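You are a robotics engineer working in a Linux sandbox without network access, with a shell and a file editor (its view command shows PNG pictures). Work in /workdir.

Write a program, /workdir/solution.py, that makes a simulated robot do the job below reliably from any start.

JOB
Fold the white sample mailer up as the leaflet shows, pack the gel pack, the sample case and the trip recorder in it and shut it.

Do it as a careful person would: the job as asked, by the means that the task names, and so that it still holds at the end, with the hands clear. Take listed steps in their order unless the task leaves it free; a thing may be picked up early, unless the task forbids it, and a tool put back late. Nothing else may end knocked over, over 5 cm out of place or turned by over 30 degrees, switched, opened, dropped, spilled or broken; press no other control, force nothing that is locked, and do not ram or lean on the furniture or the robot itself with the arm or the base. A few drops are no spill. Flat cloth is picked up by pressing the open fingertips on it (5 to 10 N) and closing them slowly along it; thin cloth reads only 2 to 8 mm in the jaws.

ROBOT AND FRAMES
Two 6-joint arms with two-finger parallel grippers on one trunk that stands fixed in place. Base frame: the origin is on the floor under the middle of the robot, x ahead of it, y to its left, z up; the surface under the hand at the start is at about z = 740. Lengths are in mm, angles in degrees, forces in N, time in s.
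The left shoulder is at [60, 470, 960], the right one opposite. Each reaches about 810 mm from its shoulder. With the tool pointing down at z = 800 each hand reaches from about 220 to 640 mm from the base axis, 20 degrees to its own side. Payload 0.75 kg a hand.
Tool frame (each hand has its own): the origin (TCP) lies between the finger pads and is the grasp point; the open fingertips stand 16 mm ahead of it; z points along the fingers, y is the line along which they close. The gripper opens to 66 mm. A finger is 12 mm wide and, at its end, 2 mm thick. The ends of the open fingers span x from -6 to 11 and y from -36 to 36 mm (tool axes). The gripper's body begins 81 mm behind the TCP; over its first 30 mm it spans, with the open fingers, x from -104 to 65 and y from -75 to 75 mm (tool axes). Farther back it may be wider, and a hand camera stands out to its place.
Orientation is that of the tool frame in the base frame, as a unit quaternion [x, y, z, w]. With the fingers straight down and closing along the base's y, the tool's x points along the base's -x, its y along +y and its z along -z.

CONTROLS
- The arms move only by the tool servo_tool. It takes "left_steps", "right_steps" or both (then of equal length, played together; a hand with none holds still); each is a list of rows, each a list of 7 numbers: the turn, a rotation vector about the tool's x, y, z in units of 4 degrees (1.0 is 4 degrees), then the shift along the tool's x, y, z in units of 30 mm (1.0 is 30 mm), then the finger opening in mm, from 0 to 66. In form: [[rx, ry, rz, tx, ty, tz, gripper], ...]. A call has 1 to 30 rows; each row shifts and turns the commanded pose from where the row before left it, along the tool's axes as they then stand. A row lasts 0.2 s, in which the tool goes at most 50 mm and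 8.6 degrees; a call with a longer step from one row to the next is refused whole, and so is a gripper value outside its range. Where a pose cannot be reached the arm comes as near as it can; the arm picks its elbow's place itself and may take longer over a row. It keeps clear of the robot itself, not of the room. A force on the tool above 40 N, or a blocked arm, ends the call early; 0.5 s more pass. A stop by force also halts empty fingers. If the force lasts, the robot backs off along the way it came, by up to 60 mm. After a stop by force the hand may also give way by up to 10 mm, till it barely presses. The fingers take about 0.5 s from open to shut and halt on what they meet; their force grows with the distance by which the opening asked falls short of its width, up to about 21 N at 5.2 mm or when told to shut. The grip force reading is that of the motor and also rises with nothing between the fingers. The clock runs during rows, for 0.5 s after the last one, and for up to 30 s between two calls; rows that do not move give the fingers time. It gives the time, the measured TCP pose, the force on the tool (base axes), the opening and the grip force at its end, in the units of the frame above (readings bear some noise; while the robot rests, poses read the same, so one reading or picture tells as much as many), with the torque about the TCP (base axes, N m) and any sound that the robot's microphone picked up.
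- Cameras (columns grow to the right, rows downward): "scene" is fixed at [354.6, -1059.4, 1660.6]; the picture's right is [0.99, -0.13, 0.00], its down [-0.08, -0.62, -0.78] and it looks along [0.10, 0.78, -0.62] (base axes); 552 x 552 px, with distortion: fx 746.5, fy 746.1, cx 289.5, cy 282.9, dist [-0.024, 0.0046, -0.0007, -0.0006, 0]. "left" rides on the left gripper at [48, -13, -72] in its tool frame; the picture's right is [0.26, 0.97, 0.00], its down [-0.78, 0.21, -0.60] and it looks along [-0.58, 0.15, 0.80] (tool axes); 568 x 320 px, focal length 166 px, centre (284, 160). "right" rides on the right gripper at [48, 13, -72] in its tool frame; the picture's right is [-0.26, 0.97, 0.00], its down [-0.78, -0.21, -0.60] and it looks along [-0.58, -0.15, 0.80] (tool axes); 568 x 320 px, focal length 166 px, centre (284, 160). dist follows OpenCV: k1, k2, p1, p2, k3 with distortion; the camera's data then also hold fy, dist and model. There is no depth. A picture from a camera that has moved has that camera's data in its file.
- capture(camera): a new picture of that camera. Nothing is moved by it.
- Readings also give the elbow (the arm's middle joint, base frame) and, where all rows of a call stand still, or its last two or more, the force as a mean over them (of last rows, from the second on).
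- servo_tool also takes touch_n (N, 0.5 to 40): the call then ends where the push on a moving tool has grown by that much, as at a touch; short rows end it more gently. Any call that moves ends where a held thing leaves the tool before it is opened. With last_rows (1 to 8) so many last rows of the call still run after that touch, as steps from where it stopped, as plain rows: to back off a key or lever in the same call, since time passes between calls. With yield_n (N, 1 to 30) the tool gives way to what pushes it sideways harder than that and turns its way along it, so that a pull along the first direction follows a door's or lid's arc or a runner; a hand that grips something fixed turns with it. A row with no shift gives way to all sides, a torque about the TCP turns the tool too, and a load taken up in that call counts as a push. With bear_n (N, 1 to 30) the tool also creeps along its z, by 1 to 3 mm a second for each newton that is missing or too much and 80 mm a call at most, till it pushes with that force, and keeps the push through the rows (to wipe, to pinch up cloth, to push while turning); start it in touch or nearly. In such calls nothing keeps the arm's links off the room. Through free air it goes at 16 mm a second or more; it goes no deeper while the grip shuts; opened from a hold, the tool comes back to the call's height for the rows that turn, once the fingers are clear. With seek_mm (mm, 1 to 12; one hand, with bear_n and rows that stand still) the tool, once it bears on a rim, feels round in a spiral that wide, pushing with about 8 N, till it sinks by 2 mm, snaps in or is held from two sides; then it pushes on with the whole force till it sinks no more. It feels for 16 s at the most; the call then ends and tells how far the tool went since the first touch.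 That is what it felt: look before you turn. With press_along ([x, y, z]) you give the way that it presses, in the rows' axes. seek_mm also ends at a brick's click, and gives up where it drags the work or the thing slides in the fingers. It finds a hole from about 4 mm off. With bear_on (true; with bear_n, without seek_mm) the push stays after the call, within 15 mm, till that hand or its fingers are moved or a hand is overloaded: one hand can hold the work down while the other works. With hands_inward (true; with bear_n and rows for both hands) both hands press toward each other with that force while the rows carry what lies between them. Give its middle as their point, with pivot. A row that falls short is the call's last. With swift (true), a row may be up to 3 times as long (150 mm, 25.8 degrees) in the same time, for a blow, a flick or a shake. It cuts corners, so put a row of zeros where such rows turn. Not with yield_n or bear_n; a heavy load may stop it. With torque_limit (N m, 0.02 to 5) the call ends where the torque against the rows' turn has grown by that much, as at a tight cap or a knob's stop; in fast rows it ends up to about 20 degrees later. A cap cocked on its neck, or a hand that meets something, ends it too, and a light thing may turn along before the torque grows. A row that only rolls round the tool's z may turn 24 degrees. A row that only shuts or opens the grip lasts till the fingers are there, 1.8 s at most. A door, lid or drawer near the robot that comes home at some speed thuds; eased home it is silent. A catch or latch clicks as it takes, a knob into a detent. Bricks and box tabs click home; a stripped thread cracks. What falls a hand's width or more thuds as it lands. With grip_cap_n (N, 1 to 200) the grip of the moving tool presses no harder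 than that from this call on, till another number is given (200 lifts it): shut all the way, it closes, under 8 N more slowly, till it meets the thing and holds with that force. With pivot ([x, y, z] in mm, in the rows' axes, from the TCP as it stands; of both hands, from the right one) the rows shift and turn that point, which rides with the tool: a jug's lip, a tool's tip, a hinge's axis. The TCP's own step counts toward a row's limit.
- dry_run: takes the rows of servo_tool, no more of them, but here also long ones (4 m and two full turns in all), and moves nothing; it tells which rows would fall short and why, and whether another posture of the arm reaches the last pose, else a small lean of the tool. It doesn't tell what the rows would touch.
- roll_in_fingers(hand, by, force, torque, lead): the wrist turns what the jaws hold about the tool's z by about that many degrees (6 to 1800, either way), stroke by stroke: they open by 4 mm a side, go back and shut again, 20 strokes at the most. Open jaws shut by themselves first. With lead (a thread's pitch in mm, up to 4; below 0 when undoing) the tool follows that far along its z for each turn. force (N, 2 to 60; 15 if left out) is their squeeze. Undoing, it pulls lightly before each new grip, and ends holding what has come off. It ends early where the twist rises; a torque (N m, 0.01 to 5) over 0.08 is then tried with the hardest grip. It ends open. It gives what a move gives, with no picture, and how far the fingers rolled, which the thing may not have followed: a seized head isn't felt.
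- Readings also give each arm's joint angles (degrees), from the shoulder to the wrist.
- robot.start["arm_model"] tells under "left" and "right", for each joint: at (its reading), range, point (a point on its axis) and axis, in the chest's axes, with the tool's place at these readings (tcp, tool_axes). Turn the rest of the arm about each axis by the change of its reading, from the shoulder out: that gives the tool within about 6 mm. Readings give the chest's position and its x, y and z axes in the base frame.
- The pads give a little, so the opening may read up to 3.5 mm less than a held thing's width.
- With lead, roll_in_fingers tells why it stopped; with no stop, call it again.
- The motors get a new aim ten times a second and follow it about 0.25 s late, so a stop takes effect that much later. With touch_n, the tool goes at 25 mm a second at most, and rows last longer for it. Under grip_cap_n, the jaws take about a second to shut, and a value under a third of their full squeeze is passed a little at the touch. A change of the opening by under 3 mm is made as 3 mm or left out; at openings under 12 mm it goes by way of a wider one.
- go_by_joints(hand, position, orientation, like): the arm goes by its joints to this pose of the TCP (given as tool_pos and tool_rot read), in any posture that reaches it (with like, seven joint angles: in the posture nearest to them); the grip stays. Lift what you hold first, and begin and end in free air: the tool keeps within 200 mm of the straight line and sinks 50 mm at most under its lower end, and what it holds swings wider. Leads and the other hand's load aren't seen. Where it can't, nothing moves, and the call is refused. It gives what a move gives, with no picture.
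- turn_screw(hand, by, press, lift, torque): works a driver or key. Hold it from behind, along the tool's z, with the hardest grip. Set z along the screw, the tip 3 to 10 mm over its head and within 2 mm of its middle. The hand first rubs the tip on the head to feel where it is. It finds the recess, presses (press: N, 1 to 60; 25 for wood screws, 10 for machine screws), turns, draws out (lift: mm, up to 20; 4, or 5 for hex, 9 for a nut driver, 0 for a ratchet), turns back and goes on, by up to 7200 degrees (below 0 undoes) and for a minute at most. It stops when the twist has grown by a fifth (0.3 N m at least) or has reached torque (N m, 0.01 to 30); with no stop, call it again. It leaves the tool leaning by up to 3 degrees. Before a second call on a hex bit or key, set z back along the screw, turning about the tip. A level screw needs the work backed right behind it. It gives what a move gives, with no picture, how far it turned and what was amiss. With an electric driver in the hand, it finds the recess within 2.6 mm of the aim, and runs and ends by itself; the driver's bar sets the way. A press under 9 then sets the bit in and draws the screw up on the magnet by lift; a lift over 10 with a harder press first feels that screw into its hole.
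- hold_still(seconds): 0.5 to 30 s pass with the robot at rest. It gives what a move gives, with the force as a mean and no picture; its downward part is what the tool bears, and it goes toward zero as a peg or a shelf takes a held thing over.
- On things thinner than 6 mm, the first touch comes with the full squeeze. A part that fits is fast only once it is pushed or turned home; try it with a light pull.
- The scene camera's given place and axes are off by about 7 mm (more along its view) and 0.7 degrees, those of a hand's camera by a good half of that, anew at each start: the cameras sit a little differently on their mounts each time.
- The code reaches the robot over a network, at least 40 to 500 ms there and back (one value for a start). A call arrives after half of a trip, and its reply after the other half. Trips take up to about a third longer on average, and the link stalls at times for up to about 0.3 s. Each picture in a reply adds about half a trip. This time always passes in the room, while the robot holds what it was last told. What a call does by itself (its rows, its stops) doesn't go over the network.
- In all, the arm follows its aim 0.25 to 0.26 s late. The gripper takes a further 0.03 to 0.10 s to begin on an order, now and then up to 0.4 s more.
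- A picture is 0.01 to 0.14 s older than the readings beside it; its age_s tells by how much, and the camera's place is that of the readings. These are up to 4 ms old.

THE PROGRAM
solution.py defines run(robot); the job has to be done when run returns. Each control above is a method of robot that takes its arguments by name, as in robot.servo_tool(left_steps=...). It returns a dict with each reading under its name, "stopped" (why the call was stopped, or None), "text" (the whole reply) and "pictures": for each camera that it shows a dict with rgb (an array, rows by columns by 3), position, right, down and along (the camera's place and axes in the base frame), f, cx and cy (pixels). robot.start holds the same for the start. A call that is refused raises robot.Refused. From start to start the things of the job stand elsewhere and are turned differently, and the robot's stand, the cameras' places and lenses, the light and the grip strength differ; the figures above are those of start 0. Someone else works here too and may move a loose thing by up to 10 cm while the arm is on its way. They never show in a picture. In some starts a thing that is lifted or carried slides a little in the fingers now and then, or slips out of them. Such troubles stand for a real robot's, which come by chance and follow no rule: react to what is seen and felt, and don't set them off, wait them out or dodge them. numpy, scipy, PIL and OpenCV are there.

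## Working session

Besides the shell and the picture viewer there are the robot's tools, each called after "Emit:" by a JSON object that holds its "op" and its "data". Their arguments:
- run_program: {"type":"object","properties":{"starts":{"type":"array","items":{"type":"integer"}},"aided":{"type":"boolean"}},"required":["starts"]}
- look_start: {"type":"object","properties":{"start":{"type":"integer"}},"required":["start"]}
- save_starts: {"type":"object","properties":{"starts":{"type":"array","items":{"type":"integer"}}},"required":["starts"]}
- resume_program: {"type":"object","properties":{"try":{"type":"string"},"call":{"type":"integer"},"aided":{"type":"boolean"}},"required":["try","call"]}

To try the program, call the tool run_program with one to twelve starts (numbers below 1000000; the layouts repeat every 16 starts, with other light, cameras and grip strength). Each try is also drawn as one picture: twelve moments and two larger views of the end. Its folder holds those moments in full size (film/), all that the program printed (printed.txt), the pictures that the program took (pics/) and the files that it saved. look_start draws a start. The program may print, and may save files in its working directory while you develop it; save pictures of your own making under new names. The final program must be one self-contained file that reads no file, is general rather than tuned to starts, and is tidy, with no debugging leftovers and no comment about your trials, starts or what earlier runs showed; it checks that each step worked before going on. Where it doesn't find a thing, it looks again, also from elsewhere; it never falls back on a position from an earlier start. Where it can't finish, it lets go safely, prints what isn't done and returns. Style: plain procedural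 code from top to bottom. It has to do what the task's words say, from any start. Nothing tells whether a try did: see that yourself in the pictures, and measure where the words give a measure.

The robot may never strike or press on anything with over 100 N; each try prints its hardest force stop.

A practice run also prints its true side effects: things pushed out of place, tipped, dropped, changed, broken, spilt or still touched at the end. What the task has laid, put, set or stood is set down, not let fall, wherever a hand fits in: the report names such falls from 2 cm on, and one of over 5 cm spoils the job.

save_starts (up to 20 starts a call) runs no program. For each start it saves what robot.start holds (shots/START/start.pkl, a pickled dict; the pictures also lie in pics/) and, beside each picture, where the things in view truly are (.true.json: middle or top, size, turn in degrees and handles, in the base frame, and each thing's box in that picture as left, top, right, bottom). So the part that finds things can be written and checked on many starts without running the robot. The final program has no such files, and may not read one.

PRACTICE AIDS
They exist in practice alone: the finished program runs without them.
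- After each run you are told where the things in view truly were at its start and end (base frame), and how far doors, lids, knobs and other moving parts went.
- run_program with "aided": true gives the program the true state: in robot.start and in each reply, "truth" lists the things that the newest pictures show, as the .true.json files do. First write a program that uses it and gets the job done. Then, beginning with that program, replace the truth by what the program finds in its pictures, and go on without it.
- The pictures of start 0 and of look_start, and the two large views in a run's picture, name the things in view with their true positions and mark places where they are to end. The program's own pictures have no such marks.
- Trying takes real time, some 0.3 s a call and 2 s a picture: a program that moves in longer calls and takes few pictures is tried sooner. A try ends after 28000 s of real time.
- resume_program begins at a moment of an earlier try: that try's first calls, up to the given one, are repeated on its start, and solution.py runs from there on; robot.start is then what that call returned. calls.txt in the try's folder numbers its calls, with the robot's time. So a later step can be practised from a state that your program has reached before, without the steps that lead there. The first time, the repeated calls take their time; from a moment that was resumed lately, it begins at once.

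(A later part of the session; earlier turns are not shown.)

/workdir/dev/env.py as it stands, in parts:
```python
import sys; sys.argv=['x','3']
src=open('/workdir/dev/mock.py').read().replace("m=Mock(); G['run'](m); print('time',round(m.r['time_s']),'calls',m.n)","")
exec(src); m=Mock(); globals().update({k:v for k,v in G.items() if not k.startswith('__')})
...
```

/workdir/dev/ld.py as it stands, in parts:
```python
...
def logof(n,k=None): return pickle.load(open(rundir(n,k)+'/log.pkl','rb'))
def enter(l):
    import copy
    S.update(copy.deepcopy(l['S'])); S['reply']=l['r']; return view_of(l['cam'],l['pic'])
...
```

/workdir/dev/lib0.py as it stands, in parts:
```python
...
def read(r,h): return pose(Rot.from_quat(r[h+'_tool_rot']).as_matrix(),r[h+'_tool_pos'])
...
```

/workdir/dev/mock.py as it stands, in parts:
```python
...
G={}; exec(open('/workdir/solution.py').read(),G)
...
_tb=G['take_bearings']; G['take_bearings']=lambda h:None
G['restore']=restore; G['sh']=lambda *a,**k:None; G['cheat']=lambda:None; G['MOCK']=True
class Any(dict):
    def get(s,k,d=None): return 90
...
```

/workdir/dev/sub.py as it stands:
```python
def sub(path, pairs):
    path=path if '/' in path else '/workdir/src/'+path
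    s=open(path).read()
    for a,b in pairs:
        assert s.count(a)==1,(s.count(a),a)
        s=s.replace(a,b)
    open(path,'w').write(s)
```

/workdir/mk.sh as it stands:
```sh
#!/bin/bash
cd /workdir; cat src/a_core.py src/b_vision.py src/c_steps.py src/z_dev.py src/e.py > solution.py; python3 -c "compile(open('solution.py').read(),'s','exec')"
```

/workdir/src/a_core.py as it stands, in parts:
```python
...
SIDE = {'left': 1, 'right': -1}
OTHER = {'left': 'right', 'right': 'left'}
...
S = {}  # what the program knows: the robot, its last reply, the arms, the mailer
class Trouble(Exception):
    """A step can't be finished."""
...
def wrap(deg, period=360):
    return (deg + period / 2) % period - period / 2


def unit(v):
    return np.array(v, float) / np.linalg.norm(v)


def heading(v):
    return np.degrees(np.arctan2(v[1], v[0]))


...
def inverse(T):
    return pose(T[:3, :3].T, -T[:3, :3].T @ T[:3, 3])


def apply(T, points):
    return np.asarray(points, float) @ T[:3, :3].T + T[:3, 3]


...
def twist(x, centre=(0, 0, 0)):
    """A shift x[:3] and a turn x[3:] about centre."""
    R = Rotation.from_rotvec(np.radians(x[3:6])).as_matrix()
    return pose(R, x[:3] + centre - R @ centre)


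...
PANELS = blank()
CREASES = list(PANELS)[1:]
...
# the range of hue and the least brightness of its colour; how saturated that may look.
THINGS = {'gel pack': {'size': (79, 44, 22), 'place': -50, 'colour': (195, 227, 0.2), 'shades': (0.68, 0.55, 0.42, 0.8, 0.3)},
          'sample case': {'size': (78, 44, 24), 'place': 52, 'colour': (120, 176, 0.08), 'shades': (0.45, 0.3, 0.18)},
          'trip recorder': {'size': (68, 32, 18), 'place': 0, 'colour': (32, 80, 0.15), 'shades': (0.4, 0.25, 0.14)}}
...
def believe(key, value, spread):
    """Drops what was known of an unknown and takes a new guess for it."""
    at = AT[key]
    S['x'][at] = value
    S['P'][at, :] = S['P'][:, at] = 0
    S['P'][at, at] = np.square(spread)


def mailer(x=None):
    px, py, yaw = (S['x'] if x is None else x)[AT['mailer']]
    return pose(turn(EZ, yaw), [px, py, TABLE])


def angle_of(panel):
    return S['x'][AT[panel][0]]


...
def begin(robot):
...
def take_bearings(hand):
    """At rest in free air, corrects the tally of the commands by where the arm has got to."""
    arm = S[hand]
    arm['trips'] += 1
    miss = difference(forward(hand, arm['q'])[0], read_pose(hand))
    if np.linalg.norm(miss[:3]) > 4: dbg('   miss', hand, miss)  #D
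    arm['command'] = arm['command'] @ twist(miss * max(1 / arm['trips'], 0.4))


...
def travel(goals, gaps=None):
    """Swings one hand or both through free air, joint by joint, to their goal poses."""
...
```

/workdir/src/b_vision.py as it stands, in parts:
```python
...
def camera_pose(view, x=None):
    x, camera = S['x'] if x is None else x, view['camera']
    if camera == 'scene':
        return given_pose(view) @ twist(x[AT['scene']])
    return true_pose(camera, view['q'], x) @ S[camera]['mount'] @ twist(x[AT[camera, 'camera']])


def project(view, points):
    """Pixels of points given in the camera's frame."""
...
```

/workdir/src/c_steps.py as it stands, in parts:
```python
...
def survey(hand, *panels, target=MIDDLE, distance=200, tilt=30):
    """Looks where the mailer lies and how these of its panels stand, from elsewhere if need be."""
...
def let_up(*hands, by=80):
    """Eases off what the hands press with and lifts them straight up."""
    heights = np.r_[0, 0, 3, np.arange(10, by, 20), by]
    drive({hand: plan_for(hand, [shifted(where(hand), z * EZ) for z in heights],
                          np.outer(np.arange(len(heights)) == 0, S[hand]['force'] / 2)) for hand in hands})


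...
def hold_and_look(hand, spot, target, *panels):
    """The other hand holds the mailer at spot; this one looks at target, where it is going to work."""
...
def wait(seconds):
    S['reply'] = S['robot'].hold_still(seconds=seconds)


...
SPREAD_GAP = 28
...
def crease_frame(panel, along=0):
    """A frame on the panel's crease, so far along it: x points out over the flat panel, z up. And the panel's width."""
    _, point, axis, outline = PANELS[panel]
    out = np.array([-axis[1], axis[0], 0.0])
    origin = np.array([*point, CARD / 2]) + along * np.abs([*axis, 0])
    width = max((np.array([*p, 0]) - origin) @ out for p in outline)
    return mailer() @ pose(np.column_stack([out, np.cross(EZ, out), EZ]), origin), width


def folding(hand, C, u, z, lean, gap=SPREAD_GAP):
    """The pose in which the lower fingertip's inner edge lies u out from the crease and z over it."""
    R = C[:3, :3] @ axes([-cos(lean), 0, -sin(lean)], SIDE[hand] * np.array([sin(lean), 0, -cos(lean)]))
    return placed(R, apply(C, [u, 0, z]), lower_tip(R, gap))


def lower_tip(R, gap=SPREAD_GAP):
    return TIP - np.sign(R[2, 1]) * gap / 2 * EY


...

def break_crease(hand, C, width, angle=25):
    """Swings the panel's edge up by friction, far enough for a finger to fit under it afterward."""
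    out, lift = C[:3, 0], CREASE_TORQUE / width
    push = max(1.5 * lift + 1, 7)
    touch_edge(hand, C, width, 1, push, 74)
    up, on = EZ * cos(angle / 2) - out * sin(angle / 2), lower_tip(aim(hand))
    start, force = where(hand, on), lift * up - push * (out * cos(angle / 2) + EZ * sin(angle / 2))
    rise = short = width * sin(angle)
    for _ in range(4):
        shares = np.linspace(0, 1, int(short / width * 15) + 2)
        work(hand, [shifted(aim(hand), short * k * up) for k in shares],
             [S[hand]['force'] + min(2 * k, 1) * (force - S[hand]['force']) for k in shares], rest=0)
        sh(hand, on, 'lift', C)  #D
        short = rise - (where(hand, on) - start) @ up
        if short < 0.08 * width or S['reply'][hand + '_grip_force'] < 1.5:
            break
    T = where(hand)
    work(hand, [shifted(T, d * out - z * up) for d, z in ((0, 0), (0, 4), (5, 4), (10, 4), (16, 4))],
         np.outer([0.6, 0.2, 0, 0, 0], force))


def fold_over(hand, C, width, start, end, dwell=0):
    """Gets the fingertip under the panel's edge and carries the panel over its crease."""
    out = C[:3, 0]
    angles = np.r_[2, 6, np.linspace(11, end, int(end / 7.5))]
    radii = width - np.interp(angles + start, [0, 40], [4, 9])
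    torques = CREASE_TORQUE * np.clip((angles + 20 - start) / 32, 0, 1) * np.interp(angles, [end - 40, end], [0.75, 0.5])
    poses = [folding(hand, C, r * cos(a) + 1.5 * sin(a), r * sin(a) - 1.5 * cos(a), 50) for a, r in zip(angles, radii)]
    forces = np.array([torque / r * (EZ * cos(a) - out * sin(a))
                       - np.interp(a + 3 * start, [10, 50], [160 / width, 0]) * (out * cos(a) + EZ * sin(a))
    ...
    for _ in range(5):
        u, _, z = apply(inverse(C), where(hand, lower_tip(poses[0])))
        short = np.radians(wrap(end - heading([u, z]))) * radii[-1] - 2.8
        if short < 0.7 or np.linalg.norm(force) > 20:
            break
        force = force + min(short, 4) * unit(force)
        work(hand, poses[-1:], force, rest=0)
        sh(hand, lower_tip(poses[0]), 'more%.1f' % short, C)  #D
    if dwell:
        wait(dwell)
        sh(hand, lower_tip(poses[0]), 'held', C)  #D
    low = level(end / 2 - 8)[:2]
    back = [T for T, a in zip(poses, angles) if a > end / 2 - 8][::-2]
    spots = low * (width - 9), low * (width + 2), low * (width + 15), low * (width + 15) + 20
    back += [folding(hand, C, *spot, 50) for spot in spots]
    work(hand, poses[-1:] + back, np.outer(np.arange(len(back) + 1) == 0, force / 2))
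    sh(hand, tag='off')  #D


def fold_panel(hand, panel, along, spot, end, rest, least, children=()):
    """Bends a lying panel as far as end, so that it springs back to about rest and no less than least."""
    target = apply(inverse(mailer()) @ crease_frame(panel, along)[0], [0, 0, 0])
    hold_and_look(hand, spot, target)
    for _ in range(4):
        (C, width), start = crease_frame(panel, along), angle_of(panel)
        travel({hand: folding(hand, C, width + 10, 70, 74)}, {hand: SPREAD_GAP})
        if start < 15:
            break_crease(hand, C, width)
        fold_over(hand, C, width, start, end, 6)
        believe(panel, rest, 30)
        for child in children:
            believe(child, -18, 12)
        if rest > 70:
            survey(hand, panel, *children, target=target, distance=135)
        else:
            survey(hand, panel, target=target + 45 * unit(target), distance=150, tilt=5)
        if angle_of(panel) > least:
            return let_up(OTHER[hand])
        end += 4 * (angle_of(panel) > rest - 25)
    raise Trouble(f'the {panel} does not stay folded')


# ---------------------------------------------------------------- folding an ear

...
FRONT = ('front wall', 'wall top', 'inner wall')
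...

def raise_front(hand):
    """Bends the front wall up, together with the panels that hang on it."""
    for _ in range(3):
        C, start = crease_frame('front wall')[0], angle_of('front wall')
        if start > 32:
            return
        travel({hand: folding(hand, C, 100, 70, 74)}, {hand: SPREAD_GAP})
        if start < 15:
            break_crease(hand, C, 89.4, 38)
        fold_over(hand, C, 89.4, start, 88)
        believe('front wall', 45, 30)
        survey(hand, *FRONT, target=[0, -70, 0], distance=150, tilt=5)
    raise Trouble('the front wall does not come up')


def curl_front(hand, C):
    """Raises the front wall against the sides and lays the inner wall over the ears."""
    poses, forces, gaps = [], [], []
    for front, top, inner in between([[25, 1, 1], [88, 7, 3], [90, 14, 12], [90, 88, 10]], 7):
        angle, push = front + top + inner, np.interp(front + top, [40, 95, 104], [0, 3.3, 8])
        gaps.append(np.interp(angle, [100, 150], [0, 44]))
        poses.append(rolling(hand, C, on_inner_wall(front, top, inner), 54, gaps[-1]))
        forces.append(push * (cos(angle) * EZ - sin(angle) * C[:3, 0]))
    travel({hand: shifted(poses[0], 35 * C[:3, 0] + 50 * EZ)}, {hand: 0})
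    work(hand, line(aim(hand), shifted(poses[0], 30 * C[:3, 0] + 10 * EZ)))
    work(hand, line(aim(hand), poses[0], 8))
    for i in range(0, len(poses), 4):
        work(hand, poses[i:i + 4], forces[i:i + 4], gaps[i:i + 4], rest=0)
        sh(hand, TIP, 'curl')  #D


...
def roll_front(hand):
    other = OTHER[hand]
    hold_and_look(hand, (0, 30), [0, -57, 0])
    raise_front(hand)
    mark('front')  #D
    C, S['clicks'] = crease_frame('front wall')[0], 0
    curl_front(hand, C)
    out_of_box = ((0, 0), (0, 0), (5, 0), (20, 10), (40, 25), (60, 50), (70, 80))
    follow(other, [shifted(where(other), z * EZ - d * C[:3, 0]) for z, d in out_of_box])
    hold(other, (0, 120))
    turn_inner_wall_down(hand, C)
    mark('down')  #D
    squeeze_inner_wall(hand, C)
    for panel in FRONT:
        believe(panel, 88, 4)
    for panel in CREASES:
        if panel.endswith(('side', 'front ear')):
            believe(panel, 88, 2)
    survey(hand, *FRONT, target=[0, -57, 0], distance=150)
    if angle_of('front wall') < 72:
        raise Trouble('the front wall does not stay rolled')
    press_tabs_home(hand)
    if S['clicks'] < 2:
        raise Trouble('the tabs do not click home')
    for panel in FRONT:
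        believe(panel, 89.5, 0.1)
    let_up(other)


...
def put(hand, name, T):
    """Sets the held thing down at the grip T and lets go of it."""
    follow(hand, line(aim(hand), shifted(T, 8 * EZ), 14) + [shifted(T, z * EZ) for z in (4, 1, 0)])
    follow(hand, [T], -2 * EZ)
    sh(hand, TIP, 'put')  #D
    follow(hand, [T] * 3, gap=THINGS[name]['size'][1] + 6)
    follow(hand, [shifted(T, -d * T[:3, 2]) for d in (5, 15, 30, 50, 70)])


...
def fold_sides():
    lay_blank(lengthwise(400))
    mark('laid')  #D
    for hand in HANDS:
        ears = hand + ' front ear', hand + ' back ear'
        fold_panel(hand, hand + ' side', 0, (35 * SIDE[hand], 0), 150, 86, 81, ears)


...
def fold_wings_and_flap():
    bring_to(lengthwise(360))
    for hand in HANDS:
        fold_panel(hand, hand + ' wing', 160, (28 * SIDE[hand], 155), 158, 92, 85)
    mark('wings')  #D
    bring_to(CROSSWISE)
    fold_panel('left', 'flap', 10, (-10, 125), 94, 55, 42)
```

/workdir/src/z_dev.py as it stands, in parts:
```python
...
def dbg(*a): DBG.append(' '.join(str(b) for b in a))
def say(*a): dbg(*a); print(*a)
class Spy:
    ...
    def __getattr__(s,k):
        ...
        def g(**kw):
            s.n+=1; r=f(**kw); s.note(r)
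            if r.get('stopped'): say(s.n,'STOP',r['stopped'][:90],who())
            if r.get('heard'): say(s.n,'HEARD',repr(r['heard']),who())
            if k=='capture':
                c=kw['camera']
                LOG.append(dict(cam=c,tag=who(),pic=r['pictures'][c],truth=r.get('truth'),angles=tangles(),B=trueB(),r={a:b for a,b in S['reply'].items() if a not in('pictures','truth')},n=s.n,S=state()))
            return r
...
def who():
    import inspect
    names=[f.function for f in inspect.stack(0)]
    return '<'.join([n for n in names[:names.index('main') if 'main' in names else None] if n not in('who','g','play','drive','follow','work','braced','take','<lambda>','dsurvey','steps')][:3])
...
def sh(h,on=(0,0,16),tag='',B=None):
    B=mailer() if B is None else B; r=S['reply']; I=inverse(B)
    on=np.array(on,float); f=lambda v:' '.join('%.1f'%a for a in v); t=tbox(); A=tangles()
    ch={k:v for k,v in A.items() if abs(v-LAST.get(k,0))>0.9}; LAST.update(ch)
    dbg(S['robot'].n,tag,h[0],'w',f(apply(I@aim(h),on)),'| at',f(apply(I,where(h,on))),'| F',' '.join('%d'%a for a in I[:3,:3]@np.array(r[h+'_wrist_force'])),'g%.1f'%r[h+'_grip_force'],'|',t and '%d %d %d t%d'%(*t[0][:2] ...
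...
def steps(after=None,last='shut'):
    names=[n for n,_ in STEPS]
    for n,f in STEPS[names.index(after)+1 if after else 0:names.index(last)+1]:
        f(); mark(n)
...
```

```bash
cd /workdir; python3 - <<'E'
exec(open('dev/sub.py').read())
s=open('src/c_steps.py').read()
a=s.index('def fold_panel'); b=s.index('# ---------------------------------------------------------------- folding an ear')
s=s[:a]+'''def fold_panel(hand, panel, along, spot, end, rest, least):
    """Bends a lying panel as far as end, so that it springs back to about rest and no less than least.

    The other hand holds the mailer at spot, and still does so afterward.
    """
    crease = apply(inverse(mailer()) @ crease_frame(panel, along)[0], [0, 0, 0])
    ears = [name for name in CREASES if PANELS[name][0] == panel and name.endswith('ear')]
    hold_and_look(hand, spot, crease)
    loose = False
    for _ in range(8):
        (C, width), start = crease_frame(panel, along), angle_of(panel)
        travel({hand: folding(hand, C, width + 10, 70, 74)}, {hand: SPREAD_GAP})
        if start < 10 and not loose:
            loose = break_crease(hand, C, width, 25 if width < 60 else 38)
            believe(panel, 10, 20)
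        else:
            fold_over(hand, C, width, start, end)
            believe(panel, rest, 30)
            for ear in ears:
                believe(ear, -18, 12)
            loose, end = False, end + 3 * (start > least - 20)
        if rest > 70:
            survey(hand, panel, *ears, target=crease, distance=135)
        else:
            survey(hand, panel, target=crease + 45 * unit(crease), distance=150, tilt=5)
        if angle_of(panel) > least:
            return
    raise Trouble(f'the {panel} does not stay folded')


'''+s[b:]
a=s.index('def raise_front'); b=s.index('def curl_front')
s=s[:a]+s[b:]
open('src/c_steps.py','w').write(s)
sub('c_steps.py',[
('''    """A frame on the panel's crease, so far along it: x points out over the flat panel, z up. And the panel's width."""
    _, point, axis, outline = PANELS[panel]
''','''    """A frame on the panel's crease, so far along it: x points out over the flat panel, z up. And the panel's width."""
    _, point, axis, outline = PANELS[panel]
    if panel == 'front wall':
        outline = [p for p in PANELS['inner wall'][3] if abs(p[0]) > 68]
'''),
('''def break_crease(hand, C, width, angle=25):
    """Swings the panel's edge up by friction, far enough for a finger to fit under it afterward."""
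''','''def break_crease(hand, C, width, angle):
    """Swings the panel's edge up by friction, so that a finger fits under it afterward. Returns whether it held."""
'''),
('''        if short < 0.08 * width or S['reply'][hand + '_grip_force'] < 1.5:
            break
''','''        held = S['reply'][hand + '_grip_force'] > 1.2
        if short < 0.08 * width or not held:
            break
'''),
('''         np.outer([0.6, 0.2, 0, 0, 0], force))
''','''         np.outer([0.6, 0.2, 0, 0, 0], force))
    return held
'''),
("def fold_over(hand, C, width, start, end, dwell=0):","def fold_over(hand, C, width, start, end):"),
('''    if dwell:
        wait(dwell)
        sh(hand, lower_tip(poses[0]), 'held', C)  #D
''','''    wait(6)
    sh(hand, lower_tip(poses[0]), 'held', C)  #D
'''),
('''    hold_and_look(hand, (0, 30), [0, -57, 0])
    raise_front(hand)
''','''    for panel in FRONT[1:]:
        believe(panel, 1, 2)
    fold_panel(hand, 'front wall', 0, (0, 30), 86, 42, 30)
'''),
('''    survey(hand, *FRONT, target=[0, -57, 0], distance=150)
    if angle_of('front wall') < 72:''','''    survey(hand, 'front wall', target=[0, -57, 0], distance=150)
    if angle_of('front wall') < 72:'''),
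('''        ears = hand + ' front ear', hand + ' back ear'
        fold_panel(hand, hand + ' side', 0, (35 * SIDE[hand], 0), 150, 86, 81, ears)
''','''        fold_panel(hand, hand + ' side', 0, (35 * SIDE[hand], 0), 150, 86, 81)
        let_up(OTHER[hand])
'''),
('''155), 158, 92, 85)
''','''155), 149, 92, 85)
        let_up(OTHER[hand])
'''),
('''94, 55, 42)
''','''95, 55, 42)
    let_up('right')
'''),
("gap=THINGS[name]['size'][1] + 6)","gap=THINGS[name]['size'][1] + 5)"),
])
sub('a_core.py',[("'place': -50,","'place': -49.5,"),("'place': 52,","'place': 49.5,"),
("    arm['command'] = arm['command'] @ twist(miss * max(1 / arm['trips'], 0.4))","    arm['command'] = arm['command'] @ twist(miss * max(1 / arm['trips'], 0.4, 1 - 6 / np.linalg.norm(miss[:3])))"),
("if np.linalg.norm(miss[:3]) > 4: dbg","if np.linalg.norm(miss[:3]) > 8: dbg")])
sub('z_dev.py',[("            if r.get('heard'): say(","""            odd=[x for x in (r.get('text') or '').split('\\n') if x.strip() and x.split(':')[0] not in r and k!='capture']
            if odd and not r.get('stopped'): dbg(s.n,'TEXT',' / '.join(odd)[:300],who())
            if r.get('heard'): say(""")])
E
cat > src/e.py <<'E'
def main(robot):
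    begin(Spy(robot)); steps()
E
python3 - <<'E'
exec(open('/workdir/dev/sub.py').read())
sub('/workdir/dev/mock.py',[("G['restore']=restore;","G['leaflet_foot']=lambda v:[714,648,624,678,650,660,642,660,720,663,625,696,633,663,762,660][k%16]\n_bc=G['break_crease']\ndef bc(*a): _bc(*a); return True\nG['break_crease']=bc\nG['restore']=restore;"),
("far>615","far>G['S']['room']")])
E
./mk.sh; python3 dev/mock.py 2 & python3 dev/mock.py 14 > /tmp/m2.txt; wait; cat /tmp/m2.txt
cat > dev/t13.py <<'E'
exec(open('/workdir/dev/ld.py').read())
import sys,time
for n,k in eval(sys.argv[1]):
    out=[]
    for l in logof(n,k):
        if any(a in l['tag'] for a in('find_thing','pick','clear_table','look_at')) or l['tag'].startswith('pack'):
            v=enter(l)
            for t in l['truth']:
                if t['name'] in THINGS:
                    c=apply(inverse(camera_pose(v)),t['centre']); u=project(v,c)
                    if c[2]<0 or not(25<u[0]<540 and 20<u[1]<(530 if l['cam']=='scene' else 110)) or (c[2]>400 and l['cam']!='scene'): continue
                    t0=time.time(); P=_spot(v,t['name'])
                    out.append('%d%s %s q%.2f %s'%(l['n'],l['cam'][0],t['name'][:3],v['res'],'--' if P is None else '%.0f,%.0f,%.0f'%(*(P[:2,3]-t['centre'][:2]),wrap(heading(P[:3,0])-t['yaw']-90,180))))
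    print(n,k,' | '.join(out))
E
python3 dev/t13.py "[(58,0),(58,1),(58,2),(58,5)]"
```

```text
   !! call 75 slide_stroke<lay_blank<fold_sides hands 48 low 55 leaflet 390 platform 4 body-card 53 fingers-card 1
   !! call 76 let_up<slide_stroke<lay_blank hands 54 low 60 leaflet 362 platform 4 body-card 59 fingers-card 2
   !! call 143 pitch 11
   !! call 152 pitch 11
   !! call 158 pitch 11
   !! call 167 pitch 11
   !! call 178 twist_ear<fold_ear<fold_ears hands 19 low 62 leaflet 526 platform 41 body-card 45 fingers-card 1
   !! call 193 twist_ear<fold_ear<fold_ears hands 19 low 62 leaflet 526 platform 41 body-card 45 fingers-card 1
   !! call 266 press_down<hold<hold_and_look hands 169 low 36 leaflet 456 platform 85 body-card 6 fingers-card 1
   !! call 270 touch_edge<break_crease<bc hands 29 low 36 leaflet 508 platform 150 body-card 6 fingers-card 1
   !! call 272 break_crease<bc<fold_panel hands 21 low 36 leaflet 505 platform 150 body-card 6 fingers-card 0
   !! call 277 touch_edge<fold_over<fold_panel hands 64 low 27 leaflet 521 platform 150 body-card 6 fingers-card 1
   !! call 279 fold_over<fold_panel<fold_wings_and_flap hands 63 low 28 leaflet 517 platform 150 body-card 6 fingers-card 0
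   !! call 357 push_lid<raise_back hands 19 low 29 leaflet 506 platform 176 body-card 51 fingers-card 0
cal:19 clear:69 laid:95 sides:139 ears:199 wings:253 flap:285 front:306 down:320 rolled:340 open:365 gel:385 case:405 packed:424 shut:451
time 1037 calls 369
   !! call 287 press_down<hold<hold_and_look hands 169 low 36 leaflet 456 platform 85 body-card 6 fingers-card 1
   !! call 291 touch_edge<break_crease<bc hands 29 low 36 leaflet 508 platform 150 body-card 6 fingers-card 1
   !! call 293 break_crease<bc<fold_panel hands 21 low 36 leaflet 505 platform 150 body-card 6 fingers-card 0
   !! call 300 fold_over<fold_panel<fold_wings_and_flap hands 63 low 28 leaflet 517 platform 150 body-card 6 fingers-card 0
   !! call 301 fold_over<fold_panel<fold_wings_and_flap hands 48 low 36 leaflet 508 platform 150 body-card 6 fingers-card 1
   !! call 378 push_lid<raise_back hands 19 low 29 leaflet 506 platform 176 body-card 51 fingers-card 0
cal:19 clear:82 laid:116 sides:160 ears:220 wings:274 flap:306 front:327 down:341 rolled:361 open:386 gel:406 case:426 packed:445 shut:472
time 1089 calls 387
58 0 20s gel q0.96 -9,1,-2 | 20s sam q1.00 -0,6,1 | 20s tri q0.99 -0,5,2 | 23l gel q0.99 -5,2,1 | 25l gel q1.00 -6,2,1 | 38l gel q1.00 -3,1,1 | 41r tri q0.96 -2,3,1 | 43r tri q0.98 -2,3,1 | 56r tri q0.95 -0,2,4 | 59r sam q0.99 -0,3,-1 | 66r sam q1.00 -1,3,3 | 68r sam q1.00 -2,3,0 | 74r tri q0.98 1,2,0 | 81r sam q0.98 0,3,3
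58 1 20s gel q0.94 -2,-0,0 | 20s sam q0.88 -1,-5,1 | 20s tri q1.00 -0,-4,1 | 23l gel q0.94 -1,-2,-2 | 26l gel q0.93 -1,-2,-2 | 29r sam q1.00 -0,-4,0 | 38l gel q0.85 -2,-0,1 | 41r sam q1.00 -2,-6,1 | 44l gel q0.95 -1,-3,-4 | 47r tri q0.99 -1,-4,1 | 50l gel q0.92 -1,-3,-1 | 52l gel q0.98 -0,-3,-0 | 62l gel q0.90 -0,-5,3 | 64l gel q0.95 0,-4,1 | 77l gel q0.99 1,-5,-1 | 80r tri q0.97 -1,-3,-1 | 82r tri q0.99 -1,-4,0 | 95r sam q1.00 -1,-5,2 | 95r tri q0.96 -3,-3,2 | 98l gel q0.96 1,-7,1 | 101r sam q0.99 -1,-4,-1 | 113r sam q0.95 -2,-7,-1 | 113r tri q0.98 -3,-3,-2 | 119r tri q0.41 --
58 2 20s gel q0.97 -8,-7,4 | 20s sam q0.28 -- | 20s tri q1.00 -11,-1,-1 | 23l gel q1.00 -6,-3,-1 | 26r sam q1.00 -10,-1,-0 | 29r tri q0.99 -9,-1,-3 | 31r tri q1.00 -12,-1,-1 | 44r sam q0.39 -- | 44r tri q0.94 -10,-1,3 | 47l gel q1.00 -7,-3,-1 | 50r sam q1.00 -10,-1,-0 | 59l gel q0.93 -7,-1,-0 | 62r sam q1.00 -10,-1,-2 | 62r tri q1.00 -11,-1,-1 | 65l gel q0.98 -7,-3,-3 | 67l gel q0.93 -7,-2,-2 | 80l gel q0.97 -9,3,-1 | 83r sam q1.00 -10,-1,-0 | 85r sam q1.00 -12,-1,-1 | 91r tri q0.82 -13,2,3 | 98r sam q1.00 -10,-2,-0
58 5 20s gel q0.49 -- | 20s sam q1.00 -1,1,-1 | 20s tri q0.97 -2,2,-0 | 23l gel q1.00 0,-1,-1 | 25l gel q0.96 1,-1,1 | 38l gel q1.00 -1,-1,-1 | 41r sam q1.00 -0,-1,-0 | 43r sam q1.00 -2,-2,0 | 56r sam q0.98 -3,-2,3 | 59r tri q0.96 -3,1,-1 | 61r tri q0.97 -3,1,-1 | 74r tri q0.92 -3,-0,-4 | 86r sam q1.00 -1,-3,0 | 89l gel q0.94 1,-1,-3 | 92r tri q0.98 -3,-1,-2 | 423l gel q0.92 -0,-2,3 | 435r sam q0.99 -2,-2,-0 | 438l gel q0.99 1,-3,0 | 442l gel q0.97 1,-2,-1 | 459r sam q1.00 -3,-2,-1 | 463r tri q0.75 -6,-1,-5 | 476r sam q0.95 0,-3,-3 | 480r sam q0.39 -- | 480r tri q0.94 -4,-0,-0 | 483l gel q0.32 -- | 486r gel q0.95 -10,28,14 | 498r tri q0.92 -3,-0,1 | 504r tri q0.67 443,745,-24 | 507l gel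 q0.63 -2,-9,-2 | 510r gel q0.88 -1,5,2
```

```bash
cd /workdir && ls && wc -l src/*.py && cat src/e.py && cat src/z_dev.py && ls runs | tail -10
```

```text
dev
mk.sh
pics
runs
shots
solution.py
src
start0
v
  412 src/a_core.py
  441 src/b_vision.py
  914 src/c_steps.py
    2 src/e.py
   97 src/z_dev.py
 1866 total
def main(robot):
    begin(Spy(robot)); steps()

# ---- dev only
import pickle, time, glob, os
np.set_printoptions(precision=1,suppress=True,linewidth=200)
LOG=[]; LAST={}; DBG=[]; TRUE={}; MOCK=False; CHEAT=False
def dbg(*a): DBG.append(' '.join(str(b) for b in a))
def say(*a): dbg(*a); print(*a)
class Spy:
    def __init__(s,robot,n=0): s.r=robot; s.n=n; s.start=robot.start; s.Refused=robot.Refused; s.tag=''; s.note(robot.start)
    def note(s,r):
        for t in r.get('truth') or []: TRUE[t['name']]=dict(t,n=s.n)
        if r.get('truth'): TRUE['_']=r['truth']
    def __getattr__(s,k):
        f=getattr(s.r,k)
        def g(**kw):
            s.n+=1; r=f(**kw); s.note(r)
            if r.get('stopped'): say(s.n,'STOP',r['stopped'][:90],who())
            odd=[x for x in (r.get('text') or '').split('\n') if x.strip() and x.split(':')[0] not in r and k!='capture']
            if odd and not r.get('stopped'): dbg(s.n,'TEXT',' / '.join(odd)[:300],who())
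            if r.get('heard'): say(s.n,'HEARD',repr(r['heard']),who())
            if k=='capture':
                c=kw['camera']
                LOG.append(dict(cam=c,tag=who(),pic=r['pictures'][c],truth=r.get('truth'),angles=tangles(),B=trueB(),r={a:b for a,b in S['reply'].items() if a not in('pictures','truth')},n=s.n,S=state()))
            return r
        return g
def who():
    import inspect
    names=[f.function for f in inspect.stack(0)]
    return '<'.join([n for n in names[:names.index('main') if 'main' in names else None] if n not in('who','g','play','drive','follow','work','braced','take','<lambda>','dsurvey','steps')][:3])
def state():
    import copy
    return copy.deepcopy({k:v for k,v in S.items() if k not in('robot','reply')})
def savelog(): pickle.dump(LOG,open('log.pkl','wb')); open('dbg.txt','w').write('\n'.join(DBG)+'\n')
def snap(c): return S['robot'].capture(camera=c)['pictures'][c]
def mark(name):
    pickle.dump((S['robot'].n,state(),dict(TRUE)),open('mark_%s.pkl'%name,'wb')); dbg('MARK',name,S['robot'].n,'t=%d'%S['reply']['time_s']); MARKS.append('%s:%d'%(name,S['robot'].n))
MARKS=[]
def restore(robot,path):
    n,st,*t=pickle.load(open(path,'rb')); S.update(things={},clicks=0,room=700); S.update(st); TRUE.update(*t); S.update(robot=Spy(robot,n),reply=robot.start)
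SHORT={'left side':'sL','right side':'sR','left front ear':'feL','right front ear':'feR','left back ear':'beL','right back ear':'beR','front wall':'front','wall top':'top','inner wall':'inner','back wall':'back','lid':'lid','left lid wing':'wL','right lid wing':'wR','lid flap':'flap'}
LONG={v:k.replace('lid wing','wing').replace('lid flap','flap') for k,v in SHORT.items()}
def tangles(): return {SHORT[n[20:]]:t['now'] for n,t in TRUE.items() if 'now' in t}
def tbox():
    t=TRUE.get('white sample mailer')
    return t and (t['centre'],t['yaw'],t['tilt'])
def trueB():
    T={t['name'][20:]:t for t in TRUE.get('_',[]) if t['name'].startswith('white')}
    m=TRUE.get('white sample mailer')
    if m is None: return None
    a=np.radians(m['yaw']); B=pose(turn(EZ,m['yaw']),[*m['centre'][:2],740])
    piv={'back wall':(0,56.6),'front wall':(0,-56.6),'left side':(-91.5,0),'right side':(91.5,0)}; A=tangles()
    if abs(A.get('lid',9))+abs(A.get('back',9))<3: piv['lid flap']=(0,202.7); piv['lid']=(0,99.7);piv['left lid wing']=(-87,151.4);piv['right lid wing']=(87,151.4)
    A=[piv[k] for k in piv if k in T]; Bq=[T[k]['pivot'][:2] for k in piv if k in T]
    if len(A)>1:
        A=np.array(A,float);Bq=np.array(Bq,float); a0=A-A.mean(0); b0=Bq-Bq.mean(0)
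        num=(a0[:,0]*b0[:,1]-a0[:,1]*b0[:,0]).sum()+8000*np.sin(a); den=(a0*b0).sum()+8000*np.cos(a); a=np.arctan2(num,den)
        B[:3,:3]=turn(EZ,np.degrees(a)); B[:2,3]=Bq.mean(0)-B[:2,:2]@A.mean(0)
    return B
def sh(h,on=(0,0,16),tag='',B=None):
    B=mailer() if B is None else B; r=S['reply']; I=inverse(B)
    on=np.array(on,float); f=lambda v:' '.join('%.1f'%a for a in v); t=tbox(); A=tangles()
    ch={k:v for k,v in A.items() if abs(v-LAST.get(k,0))>0.9}; LAST.update(ch)
    dbg(S['robot'].n,tag,h[0],'w',f(apply(I@aim(h),on)),'| at',f(apply(I,where(h,on))),'| F',' '.join('%d'%a for a in I[:3,:3]@np.array(r[h+'_wrist_force'])),'g%.1f'%r[h+'_grip_force'],'|',t and '%d %d %d t%d'%(*t[0][:2],t[1],t[2]),' '.join('%s=%.1f'%kv for kv in ch.items()))
def cheat():
    B=trueB(); believe('mailer',[*B[:2,3],heading(B[:3,0])],[1,1,0.5])
    for k,v in tangles().items(): believe(LONG[k],v,2 if abs(v)>2 else .1)
def errors():
    B=trueB()
    if B is None: return 'est %s %s'%(S['x'][AT['mailer']],{k:round(angle_of(n)) for k,n in LONG.items() if abs(angle_of(n))>2})
    d=difference(B,mailer())
    return 'err %.1f %.1f %.1f '%(d[0],d[1],d[5])+' '.join('%s %d/%d'%(k,angle_of(LONG[k]),v) for k,v in tangles().items() if abs(angle_of(LONG[k])-v)>2.5)
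_survey=survey; _locate=locate; _spot=spot_thing
def survey(hand,*panels,**kw):
    n=len(LOG)
    try: _survey(hand,*panels,**kw)
    finally:
        for l in LOG[n:]: l['panels']=panels
        dbg(S['robot'].n,'survey',hand[0],*panels,errors())
def locate(view,far=0,swing=0,panels=()):
    ok=_locate(view,far,swing,panels)
    if not ok or far or 'calibrate' in who(): dbg(S['robot'].n,'locate',view['camera'],far,ok,view['res'],errors())
    return ok
def spot_thing(view,name):
    P=_spot(view,name); t=TRUE.get(name)
    dbg(S['robot'].n,'spot',view['camera'],name,'q%.2f'%view['res'],None if P is None else (P[:2,3],round(heading(P[:3,0]))),t and (t['centre'],t['yaw']+90,t['tilt']))
    return P
STEPS=[('cal',calibrate),('clear',clear_table),('sides',fold_sides),('ears',fold_ears),('flap',fold_wings_and_flap),('rolled',lambda:roll_front('right')),('open',lambda:raise_back('left')),
       ('gel',lambda:pack('gel pack')),('case',lambda:pack('sample case')),('packed',lambda:pack('trip recorder')),('shut',lambda:shut('left'))]
def steps(after=None,last='shut'):
    names=[n for n,_ in STEPS]
    for n,f in STEPS[names.index(after)+1 if after else 0:names.index(last)+1]:
        f(); mark(n)
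def run(robot):
    try: main(robot)
    except Exception as e:
        import traceback; say('EXC',repr(e),[(f.name,f.lineno) for f in traceback.extract_tb(e.__traceback__)][2:])
    finally: savelog(); print(*MARKS)
054_start3
055_start3
056_start3
057_start8
058_start0
058_start1
058_start2
058_start5
059_start0
060_start0
```

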